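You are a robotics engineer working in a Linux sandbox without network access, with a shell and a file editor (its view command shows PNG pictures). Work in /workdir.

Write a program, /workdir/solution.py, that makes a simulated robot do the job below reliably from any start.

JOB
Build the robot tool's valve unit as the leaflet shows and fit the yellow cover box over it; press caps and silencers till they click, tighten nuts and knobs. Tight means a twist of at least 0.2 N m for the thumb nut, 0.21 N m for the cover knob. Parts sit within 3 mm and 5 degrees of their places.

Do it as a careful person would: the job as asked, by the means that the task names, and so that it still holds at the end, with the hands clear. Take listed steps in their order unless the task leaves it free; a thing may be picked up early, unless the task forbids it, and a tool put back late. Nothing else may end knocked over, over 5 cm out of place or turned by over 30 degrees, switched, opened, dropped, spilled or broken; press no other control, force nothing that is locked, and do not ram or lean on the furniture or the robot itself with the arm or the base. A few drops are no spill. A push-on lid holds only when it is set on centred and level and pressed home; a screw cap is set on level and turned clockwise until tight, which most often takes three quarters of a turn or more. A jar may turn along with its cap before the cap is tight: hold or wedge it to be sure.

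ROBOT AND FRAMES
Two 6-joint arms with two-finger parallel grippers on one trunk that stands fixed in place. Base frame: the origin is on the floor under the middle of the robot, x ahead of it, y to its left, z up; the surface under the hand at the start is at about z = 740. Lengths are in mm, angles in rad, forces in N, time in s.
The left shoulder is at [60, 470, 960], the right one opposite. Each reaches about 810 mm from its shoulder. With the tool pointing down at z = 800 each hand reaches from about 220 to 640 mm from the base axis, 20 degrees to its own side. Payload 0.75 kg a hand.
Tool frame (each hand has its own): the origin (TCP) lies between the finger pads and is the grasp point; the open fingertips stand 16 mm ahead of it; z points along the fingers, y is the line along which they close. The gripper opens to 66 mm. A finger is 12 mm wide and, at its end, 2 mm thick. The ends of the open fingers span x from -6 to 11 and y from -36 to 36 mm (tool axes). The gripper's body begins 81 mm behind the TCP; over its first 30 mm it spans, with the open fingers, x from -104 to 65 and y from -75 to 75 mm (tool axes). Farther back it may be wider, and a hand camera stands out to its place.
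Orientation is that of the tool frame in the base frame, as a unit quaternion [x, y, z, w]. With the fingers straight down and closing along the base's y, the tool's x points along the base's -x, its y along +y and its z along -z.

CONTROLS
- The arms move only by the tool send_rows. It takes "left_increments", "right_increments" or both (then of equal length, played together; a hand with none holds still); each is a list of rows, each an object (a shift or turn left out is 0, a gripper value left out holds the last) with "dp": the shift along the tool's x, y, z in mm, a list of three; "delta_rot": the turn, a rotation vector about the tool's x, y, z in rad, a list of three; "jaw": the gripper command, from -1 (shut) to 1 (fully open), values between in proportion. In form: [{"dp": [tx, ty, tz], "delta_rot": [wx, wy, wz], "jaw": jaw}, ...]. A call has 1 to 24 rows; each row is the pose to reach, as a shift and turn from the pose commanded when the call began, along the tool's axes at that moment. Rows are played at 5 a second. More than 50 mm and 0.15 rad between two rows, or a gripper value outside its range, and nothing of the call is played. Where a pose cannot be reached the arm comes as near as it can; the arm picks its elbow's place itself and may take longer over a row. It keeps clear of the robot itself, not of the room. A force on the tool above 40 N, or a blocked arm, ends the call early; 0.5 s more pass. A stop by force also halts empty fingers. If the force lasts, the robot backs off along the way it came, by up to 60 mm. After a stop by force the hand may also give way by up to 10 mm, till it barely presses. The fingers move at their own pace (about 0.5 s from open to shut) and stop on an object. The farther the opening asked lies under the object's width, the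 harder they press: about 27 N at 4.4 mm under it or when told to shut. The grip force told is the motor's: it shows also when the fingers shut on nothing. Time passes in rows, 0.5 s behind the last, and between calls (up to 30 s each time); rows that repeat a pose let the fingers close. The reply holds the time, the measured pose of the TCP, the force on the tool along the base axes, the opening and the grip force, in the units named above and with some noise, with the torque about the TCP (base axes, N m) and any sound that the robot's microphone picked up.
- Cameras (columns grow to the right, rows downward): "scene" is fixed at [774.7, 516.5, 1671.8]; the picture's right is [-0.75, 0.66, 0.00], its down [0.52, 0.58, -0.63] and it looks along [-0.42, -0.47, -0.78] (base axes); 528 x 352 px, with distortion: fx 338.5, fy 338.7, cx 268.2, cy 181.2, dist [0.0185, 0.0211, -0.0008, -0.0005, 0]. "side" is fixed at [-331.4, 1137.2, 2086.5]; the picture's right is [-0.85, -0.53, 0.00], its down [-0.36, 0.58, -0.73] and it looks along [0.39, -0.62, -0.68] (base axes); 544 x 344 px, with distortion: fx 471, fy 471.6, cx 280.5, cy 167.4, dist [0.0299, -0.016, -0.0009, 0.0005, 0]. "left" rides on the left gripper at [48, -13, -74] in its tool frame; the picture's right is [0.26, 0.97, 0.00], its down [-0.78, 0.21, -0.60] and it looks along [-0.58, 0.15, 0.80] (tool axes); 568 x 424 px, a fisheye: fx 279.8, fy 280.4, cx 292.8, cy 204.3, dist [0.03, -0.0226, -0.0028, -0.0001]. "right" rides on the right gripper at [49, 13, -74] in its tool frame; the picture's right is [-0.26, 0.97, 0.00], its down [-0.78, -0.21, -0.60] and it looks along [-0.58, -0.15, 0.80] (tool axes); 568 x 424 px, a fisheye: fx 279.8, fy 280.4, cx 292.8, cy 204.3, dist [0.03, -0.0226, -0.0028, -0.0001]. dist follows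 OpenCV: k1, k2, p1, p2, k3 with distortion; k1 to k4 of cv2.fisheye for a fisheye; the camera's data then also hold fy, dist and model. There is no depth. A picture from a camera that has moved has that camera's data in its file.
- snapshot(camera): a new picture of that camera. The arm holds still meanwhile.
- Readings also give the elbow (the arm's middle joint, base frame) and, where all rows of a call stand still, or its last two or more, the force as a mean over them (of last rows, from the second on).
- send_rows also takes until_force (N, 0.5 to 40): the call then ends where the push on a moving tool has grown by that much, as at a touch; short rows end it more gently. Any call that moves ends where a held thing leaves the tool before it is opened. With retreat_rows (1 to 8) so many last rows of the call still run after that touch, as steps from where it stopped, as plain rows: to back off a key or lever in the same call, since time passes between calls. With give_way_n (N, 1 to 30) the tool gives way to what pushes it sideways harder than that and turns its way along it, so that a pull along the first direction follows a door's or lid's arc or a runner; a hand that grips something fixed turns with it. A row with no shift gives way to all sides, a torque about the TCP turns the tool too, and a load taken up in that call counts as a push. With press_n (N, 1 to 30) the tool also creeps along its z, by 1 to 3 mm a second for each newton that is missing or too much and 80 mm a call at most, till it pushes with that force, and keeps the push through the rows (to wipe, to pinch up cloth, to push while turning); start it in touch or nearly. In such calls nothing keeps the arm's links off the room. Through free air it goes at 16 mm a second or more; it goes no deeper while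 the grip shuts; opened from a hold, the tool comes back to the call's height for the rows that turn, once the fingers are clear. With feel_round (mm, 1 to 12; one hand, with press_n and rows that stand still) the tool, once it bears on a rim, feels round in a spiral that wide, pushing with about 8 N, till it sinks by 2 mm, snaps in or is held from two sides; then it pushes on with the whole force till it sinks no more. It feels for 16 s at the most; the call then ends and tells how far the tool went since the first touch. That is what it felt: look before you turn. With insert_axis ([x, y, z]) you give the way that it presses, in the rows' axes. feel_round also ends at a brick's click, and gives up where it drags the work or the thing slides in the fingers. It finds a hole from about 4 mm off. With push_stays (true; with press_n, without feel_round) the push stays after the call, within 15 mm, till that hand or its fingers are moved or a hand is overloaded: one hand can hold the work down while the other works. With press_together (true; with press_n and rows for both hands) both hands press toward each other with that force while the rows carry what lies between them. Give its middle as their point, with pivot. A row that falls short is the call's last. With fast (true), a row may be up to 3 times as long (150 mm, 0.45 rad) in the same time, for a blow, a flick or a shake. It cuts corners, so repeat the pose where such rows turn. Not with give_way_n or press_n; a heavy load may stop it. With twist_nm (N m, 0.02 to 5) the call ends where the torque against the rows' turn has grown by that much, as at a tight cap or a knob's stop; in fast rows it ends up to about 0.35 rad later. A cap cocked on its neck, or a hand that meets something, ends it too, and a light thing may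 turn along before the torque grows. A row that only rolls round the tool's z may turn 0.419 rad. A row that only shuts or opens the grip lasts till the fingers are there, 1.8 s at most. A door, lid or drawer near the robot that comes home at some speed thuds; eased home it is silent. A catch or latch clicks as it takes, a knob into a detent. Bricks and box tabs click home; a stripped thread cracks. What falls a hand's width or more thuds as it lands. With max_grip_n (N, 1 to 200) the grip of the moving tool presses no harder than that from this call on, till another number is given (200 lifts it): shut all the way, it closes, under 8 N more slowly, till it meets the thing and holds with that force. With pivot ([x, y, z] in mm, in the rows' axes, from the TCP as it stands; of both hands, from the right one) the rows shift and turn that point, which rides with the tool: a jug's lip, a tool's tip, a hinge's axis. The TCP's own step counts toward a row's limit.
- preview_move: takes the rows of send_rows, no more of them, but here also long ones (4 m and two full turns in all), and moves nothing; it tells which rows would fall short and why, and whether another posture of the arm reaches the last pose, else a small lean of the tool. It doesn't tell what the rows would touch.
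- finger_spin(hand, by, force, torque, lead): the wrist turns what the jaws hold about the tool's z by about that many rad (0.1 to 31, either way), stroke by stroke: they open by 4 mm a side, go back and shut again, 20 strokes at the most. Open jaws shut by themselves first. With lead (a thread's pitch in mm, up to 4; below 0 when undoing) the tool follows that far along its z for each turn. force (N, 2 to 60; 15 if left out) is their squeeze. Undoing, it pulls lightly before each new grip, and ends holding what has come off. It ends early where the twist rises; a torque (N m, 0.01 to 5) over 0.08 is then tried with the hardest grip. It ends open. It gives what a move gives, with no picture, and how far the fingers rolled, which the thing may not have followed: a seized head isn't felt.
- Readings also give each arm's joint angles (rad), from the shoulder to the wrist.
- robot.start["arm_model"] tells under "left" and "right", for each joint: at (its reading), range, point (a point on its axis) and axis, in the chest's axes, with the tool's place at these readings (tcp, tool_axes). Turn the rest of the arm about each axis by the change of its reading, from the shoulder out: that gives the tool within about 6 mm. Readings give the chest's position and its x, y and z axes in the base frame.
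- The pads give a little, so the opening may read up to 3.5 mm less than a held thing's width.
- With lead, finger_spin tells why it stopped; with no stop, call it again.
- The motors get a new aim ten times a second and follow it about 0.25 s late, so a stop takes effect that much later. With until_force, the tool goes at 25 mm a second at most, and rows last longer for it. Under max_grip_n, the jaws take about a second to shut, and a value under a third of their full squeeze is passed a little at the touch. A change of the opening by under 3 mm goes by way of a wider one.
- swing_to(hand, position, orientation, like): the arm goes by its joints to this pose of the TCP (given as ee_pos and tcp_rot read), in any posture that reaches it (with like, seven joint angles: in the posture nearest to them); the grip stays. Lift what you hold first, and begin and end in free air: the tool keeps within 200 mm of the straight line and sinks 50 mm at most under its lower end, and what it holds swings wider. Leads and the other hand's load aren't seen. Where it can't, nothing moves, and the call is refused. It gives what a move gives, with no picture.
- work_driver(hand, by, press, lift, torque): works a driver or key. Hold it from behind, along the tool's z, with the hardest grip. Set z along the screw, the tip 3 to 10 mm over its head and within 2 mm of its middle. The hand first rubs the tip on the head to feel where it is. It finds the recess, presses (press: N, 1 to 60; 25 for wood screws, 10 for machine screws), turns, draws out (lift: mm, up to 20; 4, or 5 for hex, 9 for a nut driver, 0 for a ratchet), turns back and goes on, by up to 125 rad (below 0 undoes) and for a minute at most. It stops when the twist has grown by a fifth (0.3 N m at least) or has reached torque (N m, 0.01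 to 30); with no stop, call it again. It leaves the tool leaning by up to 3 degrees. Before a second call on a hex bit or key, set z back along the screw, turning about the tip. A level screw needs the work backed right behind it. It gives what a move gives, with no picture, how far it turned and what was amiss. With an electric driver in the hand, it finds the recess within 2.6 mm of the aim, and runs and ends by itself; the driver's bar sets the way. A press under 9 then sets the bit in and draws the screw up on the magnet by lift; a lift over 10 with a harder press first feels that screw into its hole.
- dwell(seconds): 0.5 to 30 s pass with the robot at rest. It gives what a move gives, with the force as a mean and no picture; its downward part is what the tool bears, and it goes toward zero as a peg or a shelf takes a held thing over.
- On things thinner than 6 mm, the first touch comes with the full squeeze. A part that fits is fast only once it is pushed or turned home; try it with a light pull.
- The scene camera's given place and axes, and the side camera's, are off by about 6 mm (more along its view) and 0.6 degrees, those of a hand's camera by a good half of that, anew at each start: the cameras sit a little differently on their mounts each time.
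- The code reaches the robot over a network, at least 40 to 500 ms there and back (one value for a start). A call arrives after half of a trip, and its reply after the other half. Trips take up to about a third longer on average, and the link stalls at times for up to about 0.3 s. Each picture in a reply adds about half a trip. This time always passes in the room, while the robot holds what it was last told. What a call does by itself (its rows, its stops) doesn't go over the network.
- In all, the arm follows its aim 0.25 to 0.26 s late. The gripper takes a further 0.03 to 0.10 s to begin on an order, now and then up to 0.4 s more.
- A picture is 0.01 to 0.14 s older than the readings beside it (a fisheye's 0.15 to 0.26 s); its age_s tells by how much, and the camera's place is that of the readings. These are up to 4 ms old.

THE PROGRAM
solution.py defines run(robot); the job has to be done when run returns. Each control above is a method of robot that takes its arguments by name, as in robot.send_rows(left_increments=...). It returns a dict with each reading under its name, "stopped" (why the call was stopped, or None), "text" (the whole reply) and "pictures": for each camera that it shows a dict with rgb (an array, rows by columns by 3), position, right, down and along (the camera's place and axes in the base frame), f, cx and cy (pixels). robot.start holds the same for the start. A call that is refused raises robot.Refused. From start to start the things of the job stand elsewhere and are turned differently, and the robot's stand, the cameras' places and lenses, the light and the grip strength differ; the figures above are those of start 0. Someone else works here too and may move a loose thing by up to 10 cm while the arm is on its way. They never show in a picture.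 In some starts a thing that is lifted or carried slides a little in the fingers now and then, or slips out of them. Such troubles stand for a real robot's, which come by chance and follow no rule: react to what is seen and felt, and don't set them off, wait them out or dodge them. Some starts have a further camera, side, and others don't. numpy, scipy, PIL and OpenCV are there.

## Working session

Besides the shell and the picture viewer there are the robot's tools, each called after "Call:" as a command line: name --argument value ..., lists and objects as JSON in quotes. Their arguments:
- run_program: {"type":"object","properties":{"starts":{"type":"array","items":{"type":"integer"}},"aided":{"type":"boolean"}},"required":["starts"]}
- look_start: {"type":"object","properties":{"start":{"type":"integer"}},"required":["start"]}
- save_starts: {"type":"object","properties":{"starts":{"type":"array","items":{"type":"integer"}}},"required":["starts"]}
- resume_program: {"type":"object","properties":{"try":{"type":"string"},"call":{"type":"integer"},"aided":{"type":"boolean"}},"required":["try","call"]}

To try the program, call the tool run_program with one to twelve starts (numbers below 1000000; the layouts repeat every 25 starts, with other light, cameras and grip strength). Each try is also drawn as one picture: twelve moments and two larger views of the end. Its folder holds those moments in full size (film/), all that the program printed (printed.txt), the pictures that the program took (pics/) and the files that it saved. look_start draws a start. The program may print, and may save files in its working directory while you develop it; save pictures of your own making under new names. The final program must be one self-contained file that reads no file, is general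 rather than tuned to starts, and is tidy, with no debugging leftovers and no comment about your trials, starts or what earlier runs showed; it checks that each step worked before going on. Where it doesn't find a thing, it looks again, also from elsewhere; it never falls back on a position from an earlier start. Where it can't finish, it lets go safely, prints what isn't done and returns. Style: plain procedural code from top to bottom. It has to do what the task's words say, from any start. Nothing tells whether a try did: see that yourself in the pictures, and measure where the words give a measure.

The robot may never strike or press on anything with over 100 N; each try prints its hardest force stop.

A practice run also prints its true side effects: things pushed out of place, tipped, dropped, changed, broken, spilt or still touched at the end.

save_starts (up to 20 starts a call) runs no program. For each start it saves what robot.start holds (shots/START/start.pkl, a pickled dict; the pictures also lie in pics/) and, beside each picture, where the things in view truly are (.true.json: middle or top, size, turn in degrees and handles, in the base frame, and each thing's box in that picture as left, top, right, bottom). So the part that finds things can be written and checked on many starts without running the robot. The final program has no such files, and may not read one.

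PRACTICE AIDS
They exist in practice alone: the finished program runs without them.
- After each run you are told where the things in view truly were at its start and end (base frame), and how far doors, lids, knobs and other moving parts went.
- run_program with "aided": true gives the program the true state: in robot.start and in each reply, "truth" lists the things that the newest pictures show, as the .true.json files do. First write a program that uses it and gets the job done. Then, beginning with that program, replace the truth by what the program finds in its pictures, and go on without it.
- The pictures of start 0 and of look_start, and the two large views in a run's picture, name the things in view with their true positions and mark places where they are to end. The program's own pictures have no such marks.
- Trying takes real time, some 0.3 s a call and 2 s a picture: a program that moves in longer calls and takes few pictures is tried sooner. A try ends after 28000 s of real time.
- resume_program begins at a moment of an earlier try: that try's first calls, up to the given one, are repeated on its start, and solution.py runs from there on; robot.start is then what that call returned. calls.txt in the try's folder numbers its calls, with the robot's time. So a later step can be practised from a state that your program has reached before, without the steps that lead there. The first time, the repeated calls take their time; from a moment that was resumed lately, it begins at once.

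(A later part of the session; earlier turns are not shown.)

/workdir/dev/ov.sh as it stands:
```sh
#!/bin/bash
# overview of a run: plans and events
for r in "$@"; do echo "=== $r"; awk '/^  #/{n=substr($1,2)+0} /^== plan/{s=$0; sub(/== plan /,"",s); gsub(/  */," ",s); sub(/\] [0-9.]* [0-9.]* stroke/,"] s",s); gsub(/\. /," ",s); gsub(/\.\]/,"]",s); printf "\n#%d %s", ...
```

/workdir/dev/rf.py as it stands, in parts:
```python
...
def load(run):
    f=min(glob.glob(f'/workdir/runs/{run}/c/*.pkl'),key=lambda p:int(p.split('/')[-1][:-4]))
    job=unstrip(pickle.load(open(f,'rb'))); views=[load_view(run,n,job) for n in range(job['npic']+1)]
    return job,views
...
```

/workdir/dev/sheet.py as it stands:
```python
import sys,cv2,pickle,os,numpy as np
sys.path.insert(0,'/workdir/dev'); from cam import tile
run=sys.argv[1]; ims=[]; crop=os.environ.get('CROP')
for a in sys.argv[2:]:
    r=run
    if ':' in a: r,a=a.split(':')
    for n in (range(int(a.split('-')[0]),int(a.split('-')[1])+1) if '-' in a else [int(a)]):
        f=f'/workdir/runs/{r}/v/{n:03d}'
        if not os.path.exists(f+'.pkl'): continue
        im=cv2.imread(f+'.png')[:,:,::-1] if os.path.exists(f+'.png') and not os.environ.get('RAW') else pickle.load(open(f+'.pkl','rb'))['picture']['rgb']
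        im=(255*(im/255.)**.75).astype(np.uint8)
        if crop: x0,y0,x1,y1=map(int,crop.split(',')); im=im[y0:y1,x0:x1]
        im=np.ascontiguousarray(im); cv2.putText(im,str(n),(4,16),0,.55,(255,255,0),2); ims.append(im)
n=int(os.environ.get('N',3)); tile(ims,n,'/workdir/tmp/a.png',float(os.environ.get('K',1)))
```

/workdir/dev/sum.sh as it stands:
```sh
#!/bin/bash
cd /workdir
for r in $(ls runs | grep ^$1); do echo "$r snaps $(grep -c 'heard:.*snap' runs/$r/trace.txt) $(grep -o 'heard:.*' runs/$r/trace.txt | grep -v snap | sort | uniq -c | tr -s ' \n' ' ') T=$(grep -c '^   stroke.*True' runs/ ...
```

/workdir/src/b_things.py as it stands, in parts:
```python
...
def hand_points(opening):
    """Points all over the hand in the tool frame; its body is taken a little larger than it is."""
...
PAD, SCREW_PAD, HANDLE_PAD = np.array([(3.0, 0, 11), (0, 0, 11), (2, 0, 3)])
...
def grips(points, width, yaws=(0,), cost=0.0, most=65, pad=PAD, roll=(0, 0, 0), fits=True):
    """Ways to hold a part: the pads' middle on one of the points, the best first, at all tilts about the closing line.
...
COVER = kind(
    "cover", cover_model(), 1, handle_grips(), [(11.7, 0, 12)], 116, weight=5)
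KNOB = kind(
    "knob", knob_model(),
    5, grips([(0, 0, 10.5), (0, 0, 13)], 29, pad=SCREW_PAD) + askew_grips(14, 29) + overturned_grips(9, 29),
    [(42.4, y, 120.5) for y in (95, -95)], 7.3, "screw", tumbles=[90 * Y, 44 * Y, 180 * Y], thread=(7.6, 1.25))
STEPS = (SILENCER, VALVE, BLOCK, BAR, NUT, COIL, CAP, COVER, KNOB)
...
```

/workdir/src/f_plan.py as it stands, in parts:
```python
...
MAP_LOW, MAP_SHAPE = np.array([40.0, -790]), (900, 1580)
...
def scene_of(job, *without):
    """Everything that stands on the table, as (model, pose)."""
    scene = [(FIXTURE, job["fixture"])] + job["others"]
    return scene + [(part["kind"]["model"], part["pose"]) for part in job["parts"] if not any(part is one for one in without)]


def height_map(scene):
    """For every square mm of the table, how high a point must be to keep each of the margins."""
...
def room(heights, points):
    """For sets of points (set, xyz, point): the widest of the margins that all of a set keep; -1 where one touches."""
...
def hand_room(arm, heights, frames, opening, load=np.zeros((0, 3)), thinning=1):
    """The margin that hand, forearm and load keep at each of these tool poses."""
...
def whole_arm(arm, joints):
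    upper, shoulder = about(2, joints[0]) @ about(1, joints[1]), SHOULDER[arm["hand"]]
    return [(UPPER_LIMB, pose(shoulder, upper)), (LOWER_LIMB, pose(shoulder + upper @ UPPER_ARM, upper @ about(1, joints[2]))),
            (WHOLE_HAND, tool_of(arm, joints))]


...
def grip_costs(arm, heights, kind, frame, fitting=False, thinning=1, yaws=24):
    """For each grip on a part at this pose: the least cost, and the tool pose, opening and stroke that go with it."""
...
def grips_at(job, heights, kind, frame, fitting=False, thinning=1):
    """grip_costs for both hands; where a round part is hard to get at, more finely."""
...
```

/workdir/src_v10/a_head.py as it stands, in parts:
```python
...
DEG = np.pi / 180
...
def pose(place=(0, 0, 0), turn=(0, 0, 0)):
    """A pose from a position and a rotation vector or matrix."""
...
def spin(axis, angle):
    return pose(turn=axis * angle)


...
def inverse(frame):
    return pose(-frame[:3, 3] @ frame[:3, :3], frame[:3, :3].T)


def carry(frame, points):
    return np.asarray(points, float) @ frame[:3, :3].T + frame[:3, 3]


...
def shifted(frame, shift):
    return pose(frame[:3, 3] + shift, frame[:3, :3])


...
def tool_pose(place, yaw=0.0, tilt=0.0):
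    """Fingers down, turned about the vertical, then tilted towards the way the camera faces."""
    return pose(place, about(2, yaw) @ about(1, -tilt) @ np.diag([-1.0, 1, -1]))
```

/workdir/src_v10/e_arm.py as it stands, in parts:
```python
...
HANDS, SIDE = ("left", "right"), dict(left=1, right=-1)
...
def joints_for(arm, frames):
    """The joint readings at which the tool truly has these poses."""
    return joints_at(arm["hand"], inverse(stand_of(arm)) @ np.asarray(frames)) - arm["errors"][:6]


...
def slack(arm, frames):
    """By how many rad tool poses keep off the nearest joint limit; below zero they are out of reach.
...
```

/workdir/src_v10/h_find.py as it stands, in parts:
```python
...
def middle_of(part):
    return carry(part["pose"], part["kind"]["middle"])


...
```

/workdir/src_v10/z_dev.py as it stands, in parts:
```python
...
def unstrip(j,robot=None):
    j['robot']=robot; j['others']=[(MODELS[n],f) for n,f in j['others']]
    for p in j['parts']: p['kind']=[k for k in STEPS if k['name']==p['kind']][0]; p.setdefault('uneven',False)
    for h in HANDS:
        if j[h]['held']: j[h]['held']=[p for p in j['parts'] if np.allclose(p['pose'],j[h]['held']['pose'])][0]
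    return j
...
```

```bash
cd /workdir && dev/sum.sh 040 | cut -c1-260; grep -n "== plan knob\|== plan cover\|SLIP\|LOST\|set aside\|no route\|rough\|close" runs/040_start763/trace.txt | cut -c1-160; tail -30 runs/040_start763/trace.txt | cut -c1-200
```

```text
040_start758 snaps 5  T=8  height 0.4 gap 0.7 
#600 knob left cost 7.4 final w 29 tilt 24>24 [390 150 740] [474 44 860] s 120 pull1.0 0.8 1.2 1.7 2.1 2.5 2.9 3.3 3.7 4.2 4.6 5.0 5.4 5.8 6.3 6.7 7.1 7.3 7.6 7.7T STOP 8.0T
040_start759 snaps 5  T=8  height 0.2 gap 0.5 
#62 silencer left cost 3.9 final w 15 tilt 35>35 [664 143 740] [488 -69 778] s 0 rub STOP <snap>
040_start760 snaps 5  T=8  height 0.2 gap 0.4 
040_start761 snaps 5  T=8  height 0.3 gap 0.8 
 no no no
#598 knob right cost 2.4 final w 29 tilt 0>0 [ 271 -161 740] [ 472 -105 860] s 300 STOP pull0.5 2.1 3.1 4.2 5.2 6.2 7.1 7.4 7.6T 7.7T
040_start762 snaps 5  T=8  height -0.0 gap 0.3 
#181 clamp bar left cost 3.8 final w 18 tilt 8>8 [232 373 752] [411 102 816] s 0 OOR
040_start763 snaps 5  T=6  height 0.1 gap 0.3 
 no
#642 knob left cost 2.6 final w 29 tilt 0>0 [290 90 740] [524 197 860] s 300 STOP pull0.4 2.1 3.1 4.2 5.2 6.2 7.1 7.4 7.6 7.7T 7.7T LOST
040_start764 snaps 5  T=8  height 0.2 gap 0.3 
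#559 knob left cost 4.5 final w 29 tilt 8>8 [370 200 740] [473 97 860] s 150 STOP pull0.1 1.0 1.6 2.1 2.6 3.1 3.6 4.2 4.7 5.2 5.7 6.2 6.8 7.1 7.4 7.6 7.7T 7.8T
040_start765 snaps 5  T=8  height 0.2 gap 0.4 
#188 thumb nut right cost 8.3 REGRIP w 26 tilt 0>0 [ 383 -279 740] [280 -20 740] s 0 SLIPPED STOP LOST
#226 thumb nut left cost 2.8 final w 26 tilt 0>0 [280 -20 740] [417 27 824] s 315 STOP pull15.9 SLIPPED LOST 0.9 1.7 2.6 3.5 4.4 5.2 5.4
#313 thumb nut right cost 4.0 final w 26 tilt 16>16 [ 621 -174 740] [ 417 -125 824] s 330 LOST
#331 thumb nut right cost 8.2 final w 26 tilt 30>30 [ 676 -170 740] [ 417 -125 824] s 165 pull3.5 0.9 1.4 1.8 2.3 2.8 3.2 3.7 4.1 4.6 5.0 5.5 5.7 5.9 6.1 6.3 6.5 6.5T 6.7 STOP 6.9T 5.5T 5.7T
#631 knob left cost 7.6 final w 29 tilt 24>24 [ 250 -110 740] [476 46 860] s 120 STOP pull33.1 pull0.5 0.8 1.2 1.7 2.1 2.5 2.9 3.3 3.7 4.2 4.6 5.0 5.4 5.8 6.3 6.7 7.1 7.3 7.6 7.6T 7.7T
040_start766 snaps 5  T=8  height 0.8 gap 1.1 
#64 silencer left cost 1.9 final w 15 tilt 24>24 [606 250 740] [484 -32 778] s 0 rub STOP <snap>
#431 coil left cost 1.6 final w 26 tilt 16>16 [320 450 740] [447 16 816] s 0 LOST
040_start768 snaps 5  T=8  height 0.2 gap 0.4 
#434 coil left cost 0.8 final w 26 tilt 0>0 [414 428 740] [456 118 816] s 0 LOST
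040_start769 snaps 5  T=8  height -0.1 gap 0.5 
#243 thumb nut right cost 8.6 final w 26 tilt 24>24 [511 -86 740] [415 24 824] s 105 pull1.0 0.6 0.9 1.2 1.5 1.7 2.0 2.3 2.6 2.9 3.2 3.5 3.8 4.1 4.4 4.7 5.0 5.2 5.5 5.7 5.9 6.1 6.2T STOP 6.3T 5.6 5.8 
040_start771 snaps 5  1 heard: thud  T=8  height -0.2 gap 0.4 
#83 valve left cost 1.6 final w 54 tilt 8>8 [604 273 740] [429 98 780] s 0 STOP <thud> SLIPPED LOST
38:no route [ 467.53  104.81 1065.93]
880:== plan knob left cost 19.6 REGRIP w 29 tilt 41>41 [649.  55. 740.] [310. 230. 740.] 45.0 45.0 stroke 0
894:== plan cover right cost 11.4 REGRIP w 11 tilt 0>0 [ 494. -292.  740.] [270. -40. 740.] 27.0 27.0 stroke 0
914:== plan cover left cost 6.3 final w 11 tilt 33>33 [270. -40. 740.] [493. 102. 752.] 27.0 21.0 stroke 0
954:== plan knob right cost 9.9 REGRIP w 29 tilt 35>35 [617. -73. 740.] [290.  90. 740.] 45.0 45.0 stroke 0
980:== plan knob left cost 2.6 final w 29 tilt 0>0 [290.  90. 740.] [524. 197. 860.] 45.0 39.0 stroke 300
1116:   LOST knob [647.57  55.4  748.42]
1124:   rough [648.83  54.07 754.05] mean 2.3 918.0
1127:   close [648.34  55.08 749.22] tilt 0 mean 2.5 share 1.00 False
   rolled 0.4 narrower 0.1 True
   stroke 0.11 True sunk 7.7 height -0.8
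  #731 t=1452 l  1 t/screw_down/set_fingers [523.1 197.2 881.3] off [-0.9 -0.2 -0. ] 63.5 deg F [-8.  4. -2.] Tz 0.0 w 39.0 g 0.0   
  #732 t=1453 l  2 screw_down/turn_back [526.5 196.4 896.6] off [ 2.5 -1.  11.3] 2.3 deg F [ 4. -2. -5.] Tz 0.04 w 39.0 g 0.1 {'fast': True}  
  #733 t=1455 l  5 screw_down/come_down [525.  195.8 888.6] off [ 1.1 -1.7  7.3] 1.6 deg F [ 2. -0.  4.] Tz -0.03 w 39.0 g 0.0   
  #734 t=1457 l  4 screw_down/come_down [525.5 196.6 887.2] off [ 1.5 -0.9  5.9] 1.1 deg F [ 2. -1.  5.] Tz 0.02 w 39.0 g 0.1   
  #735 t=1458 l  4 screw_down/come_down [525.1 197.5 885.6] off [1.1 0.1 4.2] 0.9 deg F [-0.  1.  4.] Tz 0.04 w 39.0 g 0.2   
  #736 t=1460 l  4 screw_down/come_down [524.6 196.7 885. ] off [ 0.7 -0.7  3.6] 0.6 deg F [ 3. -2.  5.] Tz -0.03 w 39.0 g 0.0   
  #737 t=1461 l  4 screw_down/come_down [523.7 198.7 881. ] off [-0.3  1.2 -0.3] 0.4 deg F [-6.  2.  1.] Tz 0.04 w 39.0 g 0.1   
  #738 t=1463 l  1 t/screw_down/set_fingers [522.1 198.9 879.9] off [-1.8  1.5 -1.5] 0.5 deg F [-0. -0.  4.] Tz -0.05 w 29.2 g 33.4   
  #739 t=1464 l 11 screw_down/stroke [522.5 198.1 879.7] off [-1.4  0.7 -1.6] 64.1 deg F [-4.  3. -0.] Tz -0.27 w 29.2 g 32.9 {'twist_nm': 0.27} stopped in row 3 (left hand): the torque grew by the am
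   rolled 0.9 narrower 0.0 True
   stroke 0.11 True sunk 7.7 height -2.3
  #740 t=1465 l  1 put/let_go/set_fingers [522.5 198.2 879.6] off [-1.4  0.8 -1.7] 65.5 deg F [ 2. -0.  1.] Tz -0.03 w 39.0 g 0.2   
  #741 t=1466 l  3 let_go/rise [524.6 198.5 923.7] off [2.1 0.2 9.1] 2.1 deg F [ 2. -0. -7.] Tz 0.0 w 39.0 g 0.2   
CHECKPOINT 741 cpu 37 real 1090
   LOST knob [647.57  55.4  748.42]
  #742 t=1472 l 24 <genexpr>/travel [539.4 121.8 963.2] off [2.1 3.6 4.6] 7.8 deg F [ 17. -11.   0.] Tz -0.04 w 66.0 g 0.1   
  #743 t=1474 l  2 <genexpr>/travel [540.3 120.  965.3] off [2.9 1.8 6.8] 2.2 deg F [10. -6. -2.] Tz 0.01 w 66.0 g 0.0   
  #744 picture 74 left
  #745 t=1476 l 10 <genexpr>/travel [605.8 228.5 921.9] off [0.3 1.4 3.2] 0.3 deg F [ 2. -0.  4.] Tz -0.03 w 66.0 g 0.1   
  #746 picture 75 left
  #747 t=1482 l 24 <genexpr>/travel [410.7  -9.1 972. ] off [-2.6 -5.4  2.3] 0.8 deg F [-7. 14. -2.] Tz -0.11 w 66.0 g 0.0   
  #748 picture 76 left
   rough [648.83  54.07 754.05] mean 2.3 918.0
  #749 t=1486 l 13 <genexpr>/travel [580.7 101.2 903.8] off [ 3.2  5.  -1.6] 0.4 deg F [ 16. -11.   2.] Tz -0.03 w 66.0 g 0.0   
  #750 picture 77 left
   close [648.34  55.08 749.22] tilt 0 mean 2.5 share 1.00 False
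  #751 t=1492 l 21 run/travel [ 289.1  501.5 1008.7] off [-0.9  1.5 -1.3] 0.7 deg F [9. 1. 2.] Tz 0.03 w 66.0 g 0.0   
  #752 t=1494 r  2 run/travel [ 292.4 -499.4 1009.5] off [ 2.4  0.6 -0.5] 0.4 deg F [-7.  1. -4.] Tz 0.02 w 65.8 g 0.0   
```

```bash
cd /workdir && sed -n 878,897p runs/040_start763/trace.txt | cut -c1-260; grep -n "part knob" runs/040_start763/trace.txt; grep -n "^left\|^right\|^fitting\|^fixture \[" runs/040_start763/trace.txt; for s in 758 761 763 764 765 769; do echo == $s; grep -n -B2 -A2 "stopped.*force\|force.*stopped\|above 40" runs/040_start$s/trace.txt | cut -c1-330; done; grep -n "no route" runs/040_start761/trace.txt
```

```text
  #589 t=1125 l  1 put/let_go/set_fingers [489.2  58.2 850. ] off [ -4.5   3.9 -11.3] 1.7 deg F [-11.   9.   0.] Tz 0.0 w 28.3 g 0.1   
  #590 t=1126 l  3 let_go/rise [490.1  58.9 882.3] off [ 0.9  0.7 -2.6] 0.5 deg F [ 2. -1. -8.] Tz 0.03 w 28.3 g 0.1   
== plan knob left cost 19.6 REGRIP w 29 tilt 41>41 [649.  55. 740.] [310. 230. 740.] 45.0 45.0 stroke 0
  #591 t=1133 l 16 pick/travel [648.1  59.8 802.1] off [2.1 0.3 3. ] 0.5 deg F [-20.  10.   5.] Tz -0.13 w 66.1 g 0.1   
  #592 picture 61 left
   fit knob 0.95 56 [-2.03  0.7  -0.78  0.02  0.03 -4.33] [0.53 0.37 0.54 0.39 0.39 1.67]
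   fit knob 0.95 56 [-2.02  0.7  -0.78  0.02  0.03 -4.36] [0.54 0.38 0.55 0.39 0.39 1.66]
   fit knob 0.51 25 [-2.48  1.24 -0.18  0.   -0.   -0.03] [0.97 0.68 0.88 0.4  0.39 4.51]
   fit knob 0.51 25 [-2.48  1.24 -0.18  0.   -0.   -0.03] [0.97 0.68 0.88 0.4  0.39 4.51]
   fit knob 0.74 37 [-2.78  1.65  0.06  0.02  0.01  2.75] [0.86 0.58 0.82 0.39 0.39 2.74]
   fit knob 0.73 37 [-2.77  1.64  0.04  0.02  0.01  2.74] [0.86 0.58 0.81 0.39 0.39 2.74]
   fit knob 0.41 24 [-1.7   1.32 -0.28 -0.    0.   -1.24] [0.95 0.65 0.83 0.4  0.4  2.78]
   fit knob 0.41 24 [-1.7   1.32 -0.28 -0.    0.   -1.24] [0.95 0.65 0.83 0.4  0.4  2.78]
   fit knob 0.95 best
   support 2.47 4122.0
CHECKPOINT 592 cpu 31 real 861
== plan cover right cost 11.4 REGRIP w 11 tilt 0>0 [ 494. -292.  740.] [270. -40. 740.] 27.0 27.0 stroke 0
  #593 t=1142 l 23 travel/travel [ 289.1  499.2 1013.1] off [-0.9 -0.8  3.1] 0.6 deg F [8. 1. 2.] Tz 0.02 w 66.1 g 0.0   
  #594 t=1145 r 11 pick/travel [ 425.3 -297.7  991.4] off [ 1.1 -1.4 -2.2] 0.3 deg F [-11.  -5.  -3.] Tz 0.04 w 65.8 g 0.0   
  #595 picture 62 right
87:part knob            [649.6  54.7 749.2] yaw -16  mean 2.06 area 2322 share 0.98
88:part knob            [618.3 -73.7 749.2] yaw -16  mean 2.14 area 2052 share 0.97
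68:fitting [ 93.5 301.5   0. ]
69:fitting [239.67  28.09   3.66]
70:fixture [481.57 102.44] 0.0021967050140351617
71:left [-1.14  0.48 -0.07  4.25  0.66 -0.32  3.41 -2.98 -2.61 -0.03  0.02 -0.26 -0.64 -1.74  0.29  0.2  -0.31]
72:right [ 0.4   0.22 -0.16 -0.4   0.08 -0.25 -3.25 -0.85 -5.52 -0.38 -0.02  0.1   0.67  1.69 -0.64  0.13 -0.07]
== 758
1110-  #737 t=1537 l  4 screw_down/come_down [469.9  43.8 882.1] off [ 0.1  0.6 -0.7] 0.2 deg F [ 5. -6.  4.] Tz 0.12 w 39.1 g 0.0   
1111-  #738 t=1538 l  1 t/screw_down/set_fingers [469.9  43.2 881.6] off [ 0.1  0.  -1.2] 0.3 deg F [ 5. -9.  5.] Tz 0.24 w 27.6 g 28.6   
1112:  #739 t=1543 l 11 screw_down/stroke [460.4  62.1 877.7] off [-11.1  14.1  -5. ] 4.6 deg F [ 0. -2.  6.] Tz 0.0 w 0.0 g 20.8 {'twist_nm': 0.27} stopped in row 11 (left hand): the force on the tool passed its limit at 51 N (the readings are from after the stop); the commanded pose is now the measured one 
1113-   rolled 18.0 narrower 27.6 False
1114-   stroke 1.20 True sunk 8.0 height -5.8
== 761
966-  #615 t=1242 r 20 start_thread/stroke [ 472.6 -105.9  888.2] off [ 0.5 -0.8 -0.5] 0.1 deg F [ 9.  8. -2.] Tz 0.06 w 27.2 g 33.3 {'twist_nm': 0.27}  
967-   rolled 0.7 narrower 0.0 False
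968:  #616 t=1243 r  3 start_thread/is_fast [ 472.8 -105.9  888.7] off [ 0.2 -0.  -2.5] 0.3 deg F [10.  8.  4.] Tz 0.03 w 27.1 g 32.9  stopped in row 3 (right hand): the force on the tool passed its limit at 40 N (the readings are from after the stop); the commanded pose is now the measured one 
969-   pulled up by 0.5 with -4
970-  #617 t=1244 r  1 seat_part/start_thread [ 472.5 -106.   888.8] off [-0.4 -0.1  0.1] 0.1 deg F [ 9.  8. -6.] Tz 0.01 w 27.1 g 33.1   
== 763
1016-  #665 t=1296 l 20 start_thread/stroke [523.8 197.7 888.1] off [-0.4  0.2 -1.2] 0.7 deg F [-7.  2.  4.] Tz -0.01 w 27.2 g 33.5 {'twist_nm': 0.27}  
1017-   rolled 0.6 narrower 0.2 False
1018:  #666 t=1298 l  3 start_thread/is_fast [523.5 197.8 888.5] off [-0.3  0.1 -2.6] 0.3 deg F [-7.  4. -5.] Tz 0.0 w 27.2 g 32.5  stopped in row 3 (left hand): the force on the tool passed its limit at 40 N (the readings are from after the stop); the commanded pose is now the measured one 
1019-   pulled up by 0.4 with 5
1020-  #667 t=1298 l  1 seat_part/start_thread [523.5 197.9 888.5] off [-0.   0.1  0.1] 0.4 deg F [17. -9. -6.] Tz -0.04 w 27.2 g 32.7   
== 764
916-  #572 t=1130 l 22 start_thread/stroke [474.6  97.8 889.6] off [ 0.6 -1.1 -1.2] 0.4 deg F [-15.  10.  -1.] Tz 0.15 w 27.1 g 23.6 {'twist_nm': 0.27}  
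917-   rolled 1.8 narrower 0.8 False
918:  #573 t=1131 l  3 start_thread/is_fast [474.5  97.8 889.7] off [-0.1 -0.  -2.9] 0.2 deg F [ 6. -5.  1.] Tz -0.08 w 27.1 g 22.8  stopped in row 3 (left hand): the force on the tool passed its limit at 40 N (the readings are from after the stop); the commanded pose is now the measured one 
919-   pulled up by 0.1 with -1
920-  #574 t=1132 l  1 seat_part/start_thread [474.5  97.8 889.8] off [ 0.  -0.   0.1] 0.0 deg F [  2.  -3. -10.] Tz -0.04 w 27.1 g 22.7   
== 765
990-  #650 t=1498 l  5 start_thread/lower [470.2  44.  889.7] off [ 0.4 -1.2  4.1] 0.3 deg F [ 2. -3. 10.] Tz 0.02 w 27.9 g 22.1   
991-   left [ 0.41 -1.24  8.44]
992:  #651 t=1500 l 18 start_thread/stroke [468.4  45.9 888.4] off [-9.1 -6.3 -1.3] 116.5 deg F [-12.  16.  -5.] Tz -0.16 w 27.9 g 22.3 {'twist_nm': 0.27} stopped in row 3 (left hand): the force on the tool passed its limit at 40 N (the readings are from after the stop); the commanded pose is now the measured one 
993-   rolled 2.1 narrower 0.0 False
994-  #652 t=1502 l  4 start_thread/is_fast [474.6  40.3 921.5] off [ 6.2 -5.6 30.1] 3.4 deg F [ 6. -8. -6.] Tz -0.02 w 27.9 g 22.4   
== 769
619-  #419 t=881 r  4 screw_down/come_down [416.2  19.  844.4] off [-0.2 -0.2 -0.3] 0.3 deg F [-4. -4.  1.] Tz -0.09 w 36.1 g 0.0   
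620-  #420 t=882 r  1 t/screw_down/set_fingers [416.   18.4 843.5] off [-0.4 -0.8 -1.2] 0.1 deg F [-1. -0.  4.] Tz 0.11 w 24.7 g 24.8   
621:  #421 t=887 r 11 screw_down/stroke [398.9  11.8 833.4] off [-12.7  -9.  -11.3] 6.2 deg F [1. 2. 2.] Tz 0.0 w 0.0 g 18.3 {'twist_nm': 0.27} stopped in row 11 (right hand): the force on the tool passed its limit at 40 N (the readings are from after the stop); the commanded pose is now the measured one 
622-   rolled 14.9 narrower 24.7 False
623-   stroke 1.09 True sunk 6.3 height -11.1
2:no route [ 416.08 -191.5  1065.75]
7:no route [ 432.19 -207.03  986.42]
8:no route [ 362.87 -266.44  972.19]
```

```bash
cd /workdir && ls runs/040_start763/c | sort -n | tr '\n' ' '; cat > dev/t97.py <<'EOF'
import sys; sys.path.insert(0,'/workdir/dev')
from rf import *
run='040_start763'
last=unstrip(pickle.load(open(f'/workdir/runs/{run}/c/592.pkl','rb'))); F=[p for p in last['parts'] if p['kind'] is KNOB][0]['pose']; print(F[:3,3])
for c in sorted(int(f[:-4]) for f in os.listdir(f'/workdir/runs/{run}/c'))[:-2]:
    job=unstrip(pickle.load(open(f'/workdir/runs/{run}/c/{c}.pkl','rb'))); p=[p for p in job['parts'] if p['kind'] is KNOB][0]
    H=height_map(scene_of(job,p)); o=[]
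    for f in (p['pose'],F):
        g=grips_at(job,H,KNOB,f); ok=np.isfinite(g['cost']); o+=[g['cost'].min(1),ok.sum(),(g['lean'][ok]/DEG).round()]
    print(c,sum(q['placed'] for q in job['parts']),*o)
for nm,sc in (('empty',[]),('fixture',scene_of(job)[:1]),('others',job['others'])):
    g=grips_at(job,height_map(sc),KNOB,F); ok=np.isfinite(g['cost']); print(nm,g['cost'].min(1),ok.sum(),(g['lean'][ok]/DEG).round())
EOF
python dev/t97.py; python dev/sheet.py 040_start763 61-61
```

```text
44.pkl 63.pkl 78.pkl 95.pkl 113.pkl 145.pkl 165.pkl 182.pkl 246.pkl 487.pkl 507.pkl 524.pkl 543.pkl 558.pkl 573.pkl 592.pkl 628.pkl 741.pkl [646.63  55.74 739.22]
44 0 [inf inf] 0 [] [inf inf] 0 []
63 1 [inf inf] 0 [] [inf inf] 0 []
78 2 [inf inf] 0 [] [inf inf] 0 []
95 3 [inf inf] 0 [] [inf inf] 0 []
113 4 [inf inf] 0 [] [inf inf] 0 []
145 5 [8.77  inf] 1 [41.] [inf inf] 0 []
165 6 [8.77  inf] 1 [41.] [inf inf] 0 []
182 7 [8.77  inf] 1 [41.] [inf inf] 0 []
246 8 [8.77  inf] 1 [41.] [inf inf] 0 []
487 9 [8.77  inf] 1 [41.] [inf inf] 0 []
507 10 [8.77  inf] 1 [41.] [inf inf] 0 []
524 11 [8.77  inf] 1 [41.] [inf inf] 0 []
543 12 [8.77  inf] 1 [41.] [inf inf] 0 []
558 13 [8.77  inf] 1 [41.] [inf inf] 0 []
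573 14 [8.77  inf] 1 [41.] [inf inf] 0 []
592 15 [inf inf] 0 [] [inf inf] 0 []
empty [2.29  inf] 24 [45. 40. 45. 50. 55. 50. 45. 40. 40. 45. 50. 55. 46. 41. 37. 41. 46. 51. 46. 41. 37. 41. 46. 51.]
fixture [8.1 inf] 2 [40. 46.]
others [2.29  inf] 24 [45. 40. 45. 50. 55. 50. 45. 40. 40. 45. 50. 55. 46. 41. 37. 41. 46. 51. 46. 41. 37. 41. 46. 51.]
```

View /workdir/tmp/a.png

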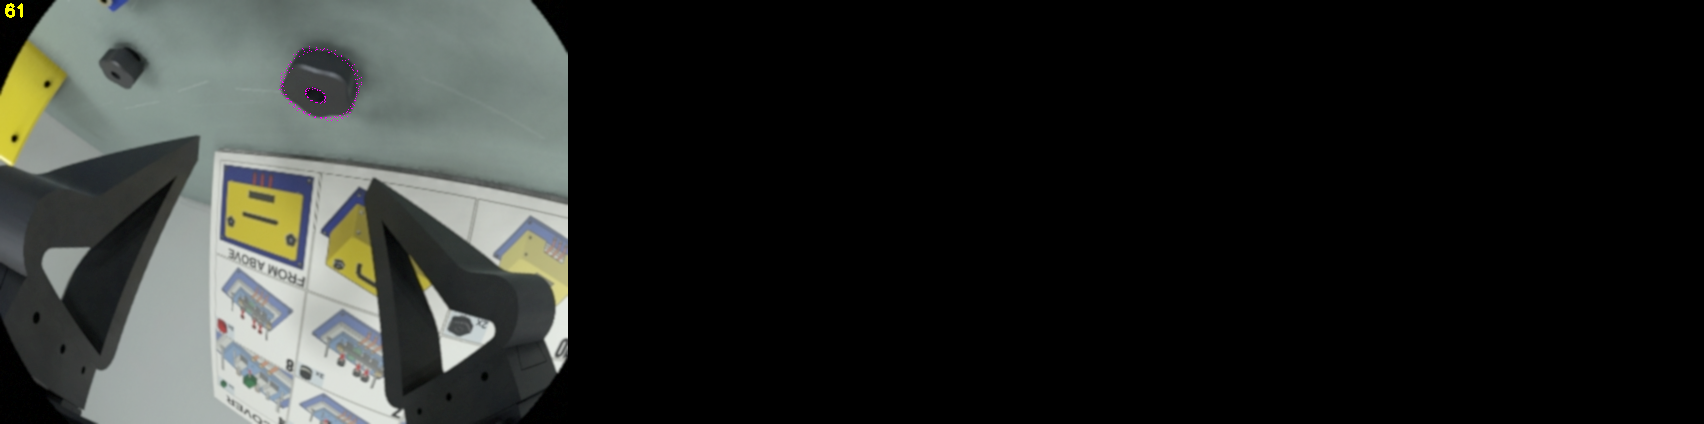

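```bash
cd /workdir && cat > dev/t98.py <<'EOF'
import sys; sys.path.insert(0,'/workdir/dev')
from rf import *
job=unstrip(pickle.load(open(f'/workdir/runs/040_start763/c/592.pkl','rb'))); p=[p for p in job['parts'] if p['kind'] is KNOB][0]; F=p['pose']
H=height_map(scene_of(job,p))
S.TILTS=tuple(np.arange(0,66,2.5))
for h,pad in ((13,11),(14,13)):
  for roll in range(-40,41,5):
    G=grips([(0,0,h)],29,most=65,roll=roll*X,pad=np.array([0,0,pad]))
    for hand in HANDS:
        g=grip_costs(job[hand],H,dict(KNOB,grips=G),F,yaws=144); ok=np.isfinite(g['cost'])
        if ok.any():
            b=g['cost'].argmin(); T=g['tool'][b]
            print(h,roll,hand,ok.sum(),'cost %.1f'%g['cost'][b],'lean %.0f'%(g['lean'][b]/DEG),'room',hand_room(job[hand],H,T[None],45),'slack %.2f'%slack(job[hand],T),joints_for(job[hand],T),'x.z %.2f'%T[2,0])
EOF
python dev/t98.py; ls start0/pics
```

```text
13 5 left 1 cost 9.7 lean 43 room [1.] slack 0.01 [-0.51  1.21  0.69 -0.61  0.59  0.91] x.z -0.67
14 -15 left 4 cost 10.7 lean 38 room [0.] slack 0.00 [-0.55  1.22  0.63 -0.31  0.64 -0.07] x.z -0.55
14 -10 left 3 cost 10.0 lean 46 room [1.] slack 0.01 [-0.48  1.21  0.71 -0.79  0.6   0.78] x.z -0.70
14 -5 left 2 cost 9.6 lean 38 room [1.] slack 0.00 [-0.55  1.22  0.63 -0.33  0.65  0.26] x.z -0.61
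14 0 left 3 cost 9.4 lean 37 room [1.] slack 0.00 [-0.55  1.22  0.63 -0.3   0.65  0.35] x.z -0.61
14 5 left 1 cost 8.5 lean 43 room [2.] slack 0.00 [-0.5   1.22  0.67 -0.64  0.63  0.97] x.z -0.67
000_left.json
000_left.png
000_right.json
000_right.png
000_scene.json
000_scene.png
000_side.json
000_side.png
```

```bash
cd /workdir && cat >> dev/t98.py <<'EOF'
print('post',carry(job['fixture'],(42.4,95,127.8)))
S.TILTS=(0,)
arm=job['left']
for tilt in (-35,-40,-45,-50,-55,35,40,45,50,55):
  for yaw in range(0,360,5):
    T=F@spin(Z,yaw*DEG)@pose((0,0,13))@tool_pose((0,0,0),0,tilt*DEG)@pose(-SCREW_PAD)
    if min(slack(arm,T),slack(arm,shifted(T,50*Z)))>0:
        j=joints_for(arm,T); P=carry(job['fixture'],(42.4,95,127.8))
        own=room(H,carry(T,hand_points(38)).T[None])[0]
        fr=whole_arm(arm,j)[1][1]
        print(tilt,yaw,'slack %.2f'%slack(arm,T),'hand',own,'all',hand_room(arm,H,T[None],38),'post in tool',carry(inverse(T),P).round(),'in forearm',carry(inverse(fr),P).round())
EOF
python dev/t98.py | tail -n +7; python - <<'EOF'
import cv2
a=cv2.imread('/workdir/start0/pics/000_scene.png'); b=cv2.imread('/workdir/start0/pics/000_side.png'); print(a.shape,b.shape)
EOF
ls runs/040_start763/film | head -20
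```

```text
post [523.97 197.44 867.8 ]
-40 150 slack 0.00 hand -1 all [-1.] post in tool [ -69.    4. -198.] in forearm [ 61.   1. 267.]
-40 155 slack 0.02 hand -1 all [-1.] post in tool [ -69.  -12. -198.] in forearm [ 61.  11. 271.]
-40 160 slack 0.03 hand -1 all [-1.] post in tool [ -68.  -29. -197.] in forearm [ 61.  22. 273.]
-40 175 slack 0.03 hand -1 all [-1.] post in tool [ -57.  -76. -188.] in forearm [ 62.  54. 269.]
-40 180 slack 0.01 hand -1 all [-1.] post in tool [ -52.  -90. -183.] in forearm [ 63.  65. 264.]
-45 145 slack 0.02 hand -1 all [-1.] post in tool [ -50.   20. -202.] in forearm [ 49. -15. 274.]
-45 150 slack 0.05 hand -1 all [-1.] post in tool [ -51.    4. -203.] in forearm [ 48.  -3. 280.]
-45 155 slack 0.07 hand -1 all [-1.] post in tool [ -51.  -12. -203.] in forearm [ 47.   8. 284.]
-45 160 slack 0.08 hand -1 all [-1.] post in tool [ -49.  -29. -202.] in forearm [ 46.  20. 286.]
-45 170 slack 0.07 hand -1 all [-1.] post in tool [ -44.  -60. -196.] in forearm [ 47.  45. 285.]
-45 175 slack 0.07 hand -1 all [-1.] post in tool [ -40.  -76. -192.] in forearm [ 48.  57. 282.]
-45 180 slack 0.05 hand -1 all [-1.] post in tool [ -35.  -90. -187.] in forearm [ 50.  69. 276.]
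-45 185 slack 0.03 hand -1 all [-1.] post in tool [ -29. -104. -181.] in forearm [ 52.  80. 269.]
-50 140 slack 0.02 hand -1 all [-1.] post in tool [ -30.   36. -204.] in forearm [ 36. -31. 273.]
-50 145 slack 0.05 hand -1 all [-1.] post in tool [ -31.   20. -206.] in forearm [ 34. -19. 282.]
-50 150 slack 0.08 hand -1 all [-1.] post in tool [ -32.    4. -207.] in forearm [ 32.  -7. 288.]
-50 155 slack 0.09 hand -1 all [-1.] post in tool [ -32.  -12. -207.] in forearm [ 30.   6. 292.]
-50 160 slack 0.08 hand -1 all [-1.] post in tool [ -31.  -29. -205.] in forearm [ 29.  19. 294.]
-50 170 slack 0.07 hand -1 all [-1.] post in tool [ -26.  -60. -199.] in forearm [ 30.  46. 293.]
-50 175 slack 0.10 hand -1 all [-1.] post in tool [ -22.  -76. -195.] in forearm [ 32.  60. 289.]
-50 180 slack 0.08 hand -1 all [-1.] post in tool [ -17.  -90. -189.] in forearm [ 34.  73. 284.]
-50 185 slack 0.06 hand -1 all [-1.] post in tool [ -12. -104. -183.] in forearm [ 37.  85. 277.]
-50 190 slack 0.02 hand -1 all [-1.] post in tool [  -5. -117. -175.] in forearm [ 40.  96. 267.]
-55 140 slack 0.03 hand -1 all [-1.] post in tool [ -11.   36. -206.] in forearm [ 21. -37. 277.]
-55 145 slack 0.06 hand -1 all [-1.] post in tool [ -12.   20. -208.] in forearm [ 18. -24. 285.]
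-55 150 slack 0.09 hand -1 all [-1.] post in tool [ -13.    4. -209.] in forearm [ 15. -11. 291.]
-55 155 slack 0.07 hand -1 all [-1.] post in tool [ -13.  -12. -208.] in forearm [ 13.   3. 295.]
-55 175 slack 0.06 hand -1 all [-1.] post in tool [  -4.  -76. -196.] in forearm [ 15.  62. 292.]
-55 180 slack 0.09 hand -1 all [-1.] post in tool [   0.  -90. -190.] in forearm [ 18.  76. 287.]
-55 185 slack 0.07 hand -1 all [-1.] post in tool [   5. -104. -183.] in forearm [ 21.  89. 280.]
-55 190 slack 0.03 hand -1 all [-1.] post in tool [  11. -117. -175.] in forearm [ 25. 102. 271.]
40 0 slack 0.01 hand -1 all [-1.] post in tool [  52.   90. -183.] in forearm [ 63.  65. 264.]
40 330 slack 0.00 hand -1 all [-1.] post in tool [  69.   -4. -198.] in forearm [ 61.   1. 267.]
40 335 slack 0.02 hand -1 all [-1.] post in tool [  69.   12. -198.] in forearm [ 61.  11. 271.]
40 340 slack 0.04 hand -1 all [-1.] post in tool [  68.   29. -197.] in forearm [ 61.  22. 273.]
40 345 slack 0.04 hand -1 all [-1.] post in tool [  65.   45. -194.] in forearm [ 61.  33. 274.]
40 350 slack 0.04 hand -1 all [-1.] post in tool [  62.   60. -192.] in forearm [ 62.  44. 272.]
40 355 slack 0.03 hand -1 all [-1.] post in tool [  57.   76. -188.] in forearm [ 62.  54. 269.]
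45 0 slack 0.05 hand -1 all [-1.] post in tool [  35.   90. -187.] in forearm [ 50.  69. 276.]
45 5 slack 0.03 hand -1 all [-1.] post in tool [  29.  104. -181.] in forearm [ 52.  80. 269.]
45 325 slack 0.02 hand -1 all [-1.] post in tool [  50.  -20. -202.] in forearm [ 49. -15. 274.]
45 330 slack 0.05 hand -1 all [-1.] post in tool [  51.   -4. -203.] in forearm [ 48.  -3. 280.]
45 335 slack 0.07 hand -1 all [-1.] post in tool [  51.   12. -203.] in forearm [ 47.   8. 284.]
45 340 slack 0.08 hand -1 all [-1.] post in tool [  49.   29. -202.] in forearm [ 46.  20. 286.]
45 345 slack 0.08 hand -1 all [-1.] post in tool [  47.   45. -199.] in forearm [ 46.  33. 287.]
45 350 slack 0.08 hand -1 all [-1.] post in tool [  44.   60. -196.] in forearm [ 47.  45. 285.]
45 355 slack 0.07 hand -1 all [-1.] post in tool [  40.   76. -192.] in forearm [ 48.  57. 282.]
50 0 slack 0.08 hand -1 all [-1.] post in tool [  17.   90. -189.] in forearm [ 34.  73. 284.]
50 5 slack 0.06 hand -1 all [-1.] post in tool [  12.  104. -183.] in forearm [ 37.  85. 277.]
50 10 slack 0.02 hand -1 all [-1.] post in tool [   5.  117. -175.] in forearm [ 40.  96. 267.]
50 320 slack 0.02 hand -1 all [-1.] post in tool [  30.  -36. -204.] in forearm [ 36. -31. 273.]
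50 325 slack 0.05 hand -1 all [-1.] post in tool [  31.  -20. -206.] in forearm [ 34. -19. 282.]
50 330 slack 0.08 hand -1 all [-1.] post in tool [  32.   -4. -207.] in forearm [ 32.  -7. 288.]
50 335 slack 0.09 hand -1 all [-1.] post in tool [  32.   12. -207.] in forearm [ 30.   6. 292.]
50 340 slack 0.08 hand -1 all [-1.] post in tool [  31.   29. -205.] in forearm [ 29.  19. 294.]
50 345 slack 0.05 hand -1 all [-1.] post in tool [  29.   45. -203.] in forearm [ 29.  33. 294.]
50 350 slack 0.07 hand -1 all [-1.] post in tool [  26.   60. -199.] in forearm [ 30.  46. 293.]
50 355 slack 0.10 hand -1 all [-1.] post in tool [  22.   76. -195.] in forearm [ 32.  60. 289.]
55 0 slack 0.09 hand -1 all [-1.] post in tool [  -0.   90. -190.] in forearm [ 18.  76. 287.]
55 5 slack 0.07 hand -1 all [-1.] post in tool [  -5.  104. -183.] in forearm [ 21.  89. 280.]
55 10 slack 0.03 hand -1 all [-1.] post in tool [ -11.  117. -175.] in forearm [ 25. 102. 271.]
55 320 slack 0.03 hand -1 all [-1.] post in tool [  11.  -36. -206.] in forearm [ 21. -37. 277.]
55 325 slack 0.06 hand -1 all [-1.] post in tool [  12.  -20. -208.] in forearm [ 18. -24. 285.]
55 330 slack 0.09 hand -1 all [-1.] post in tool [  13.   -4. -209.] in forearm [ 15. -11. 291.]
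55 335 slack 0.07 hand -1 all [-1.] post in tool [  13.   12. -208.] in forearm [ 13.   3. 295.]
55 355 slack 0.06 hand -1 all [-1.] post in tool [   4.   76. -196.] in forearm [ 15.  62. 292.]
(352, 528, 3) (344, 544, 3)
00_0s.png
01_40s.png
02_104s.png
03_148s.png
04_239s.png
05_336s.png
06_524s.png
07_725s.png
08_894s.png
09_1049s.png
10_1292s.png
11_1494s.png
```

```bash
cd /workdir && cat > dev/t98.py <<'EOF'
import sys; sys.path.insert(0,'/workdir/dev')
from rf import *
job=unstrip(pickle.load(open(f'/workdir/runs/040_start763/c/592.pkl','rb'))); p=[p for p in job['parts'] if p['kind'] is KNOB][0]; F=p['pose']
H=height_map(scene_of(job,p))
arm=job['left']
for tilt in (-40,-45,-50,40,45,50):
  for yaw in range(0,360,10):
    T=F@spin(Z,yaw*DEG)@pose((0,0,13))@tool_pose((0,0,0),0,tilt*DEG)@pose(-SCREW_PAD)
    if min(slack(arm,T),slack(arm,shifted(T,50*Z)))>0:
        h=hand_points(38); P=carry(T,h); r=room(H,P[:,:,None]); k=r<0
        top=H[0][tuple((P[k,:2]-MAP_LOW+.5).astype(int).T)]/4+740; d=top-P[k,2]; b=d.argmax()
        print(tilt,yaw,k.sum(),'deepest %.1f'%d[b],h[k][b].round(),P[k][b].round(),'range',h[k].min(0).round(),h[k].max(0).round())
EOF
python dev/t98.py; cp runs/040_start763/film/09_1049s.png tmp/b.png
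```

```text
-40 150 68 deepest 61.5 [-108.    4. -150.] [525. 197. 806.] range [-108.   -7. -150.] [-27.  79. -77.]
-40 160 116 deepest 68.5 [-108.   38. -105.] [502. 128. 772.] range [-108.  -33. -150.] [-34.  67. -94.]
-40 180 201 deepest 79.5 [-108.   -4. -106.] [500. 115. 773.] range [-108.  -38. -150.] [ -49.   38. -101.]
-45 150 115 deepest 77.4 [-108.    4. -150.] [522. 200. 790.] range [-108.  -25. -150.] [-16.  79. -77.]
-45 160 168 deepest 83.8 [-108.  -31. -142.] [526. 199. 784.] range [-108.  -38. -150.] [-34.  67. -85.]
-45 170 232 deepest 96.4 [-108.   22. -101.] [501. 116. 755.] range [-108.  -38. -150.] [-29.  48. -98.]
-45 180 265 deepest 93.3 [-108.   -4. -106.] [499. 115. 759.] range [-108.  -38. -150.] [ -38.   38. -101.]
-50 140 105 deepest 104.2 [-108.   38. -134.] [524. 194. 763.] range [-108.  -15. -192.] [-29.  79. -77.]
-50 150 194 deepest 91.7 [-104.    4. -150.] [522. 199. 776.] range [-108.  -38. -150.] [ -4.  79. -77.]
-50 160 259 deepest 100.0 [-108.  -31. -142.] [525. 200. 768.] range [-108.  -38. -200.] [-15.  79. -51.]
-50 170 322 deepest 109.2 [-108.   23. -102.] [500. 114. 742.] range [-108.  -38. -189.] [-20.  79. -51.]
-50 180 359 deepest 107.2 [-108.   -4. -106.] [499. 115. 745.] range [-108.  -40. -188.] [-29.  73. -77.]
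-50 190 387 deepest 110.4 [-108.   29. -101.] [489.  55. 742.] range [-108.  -40. -175.] [-30.  68. -83.]
40 0 36 deepest 39.3 [ 67. -28. -76.] [536.  67. 776.] range [  51.  -28. -102.] [ 67.  22. -72.]
40 330 9 deepest 15.9 [ 32. -75. -77.] [537.  70. 799.] range [ 29. -79. -95.] [ 32. -75. -77.]
40 340 6 deepest 12.3 [ 67. -28. -76.] [547. 104. 776.] range [ 62. -28. -91.] [ 67. -25. -76.]
40 350 17 deepest 15.2 [ 67. -27. -72.] [543.  85. 773.] range [ 60. -28. -91.] [ 67.  -5. -72.]
45 0 85 deepest 48.8 [ 67. -28. -76.] [535.  67. 766.] range [  37.  -29. -111.] [ 67.  28. -72.]
45 330 21 deepest 23.1 [ 32. -75. -77.] [535.  73. 792.] range [  18.  -79. -102.] [ 67. -17. -72.]
45 340 36 deepest 21.7 [ 67. -28. -76.] [546. 105. 766.] range [  32.  -69. -102.] [ 67.   1. -72.]
45 350 62 deepest 24.4 [ 67. -27. -72.] [542.  86. 764.] range [  28.  -45. -110.] [ 67.  28. -72.]
50 0 150 deepest 60.7 [ 67. -27. -72.] [537.  68. 754.] range [  29.  -75. -188.] [ 67.  40. -51.]
50 10 150 deepest 54.5 [ 67.  -4. -82.] [534.  73. 761.] range [  26.  -55. -173.] [ 67.  40. -72.]
50 320 10 deepest 6.7 [ 67. -28. -83.] [565. 142. 762.] range [  29.  -79. -203.] [ 67. -28. -77.]
50 330 50 deepest 30.7 [ 32. -75. -77.] [533.  75. 784.] range [   4.  -79. -201.] [ 67.  -3. -72.]
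50 340 78 deepest 31.3 [ 67. -28. -76.] [545. 105. 757.] range [  17.  -79. -198.] [ 67.  29. -51.]
50 350 119 deepest 33.7 [ 67. -27. -72.] [541.  86. 754.] range [  21.  -79. -188.] [ 67.  28. -51.]
```

View /workdir/tmp/b.png

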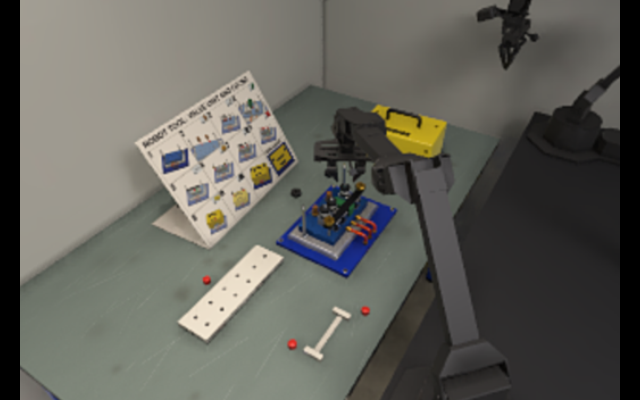

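```bash
cd /workdir && cat > dev/mc2.py <<'EOF'
# how often a part has no grip, with the calibrations of earlier runs
import sys; sys.path.insert(0,'/workdir/dev')
from rf import *
rng=np.random.default_rng(1); N=int(os.environ.get('N',24))
def first(d): return pickle.load(open(min(glob.glob(d+'/c/*.pkl'),key=lambda p:int(p.split('/')[-1][:-4])),'rb'))
runs=[d for d in sorted(glob.glob('/workdir/runs/0[34][06789]_*')) if int(d.split('/')[-1][:3])>=36]
J=[first(d) for d in runs]
for s in map(int,sys.argv[1:]):
    mine=[d for d in runs if int(d.split('start')[1])%25==s]
    job=unstrip(first(mine[-1])); f0=job['fixture'][:3,3].copy(); true=lambda f:np.array([round((f[0]-33)/50)*50+33,round(f[1]/50)*50,740])
    for k in STEPS[:-2]+(KNOB,):
        ps=[p for p in job['parts'] if p['kind'] is k]
        H=height_map(scene_of(job,*[p for p in job['parts'] if not p['placed'] and p['kind'] is not COVER]))
        He=height_map(scene_of(job,*[p for p in job['parts'] if p['kind'] is not COVER]))
        for p in ps:
            c=grips_at(job,H,k,p['pose'])['cost'].min()
            if c>1.5:
                bad=0; cs=[]
                for j in J[:N]:
                    d=(f0-true(f0))-(j['fixture'][:3,3]-true(j['fixture'][:3,3]))
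                    jj=dict(job,**{h:dict(job[h],errors=j[h]['errors']+np.r_[np.zeros(12),d,0,0]) for h in HANDS})
                    cs.append(grips_at(jj,He,k,shifted(p['pose'],(*rng.normal(0,1,2),0)))['cost'].min())
                if max(cs)>7: print(s,k['name'],middle_of(p).round(),'none %d/%d'%(np.isinf(cs).sum(),N),'median %.1f'%np.median(cs),flush=True)
        for p,seat in zip(ps,k['seats']): p.update(pose=job['fixture']@seat,placed=True)
EOF
time (python dev/mc2.py 0 1 2 3 4 5 6 7 8 9 10 11 > tmp/mc1.txt &  python dev/mc2.py 12 13 14 15 16 17 18 19 20 21 22 23 24 > tmp/mc2.txt; wait); cat tmp/mc1.txt tmp/mc2.txt
```

```text
10 silencer [561. 101. 749.] none 0/24 median 4.9
13 knob [650.  55. 749.] none 16/24 median inf
real	0m28.851s
user	0m54.482s
sys	0m0.662s
```

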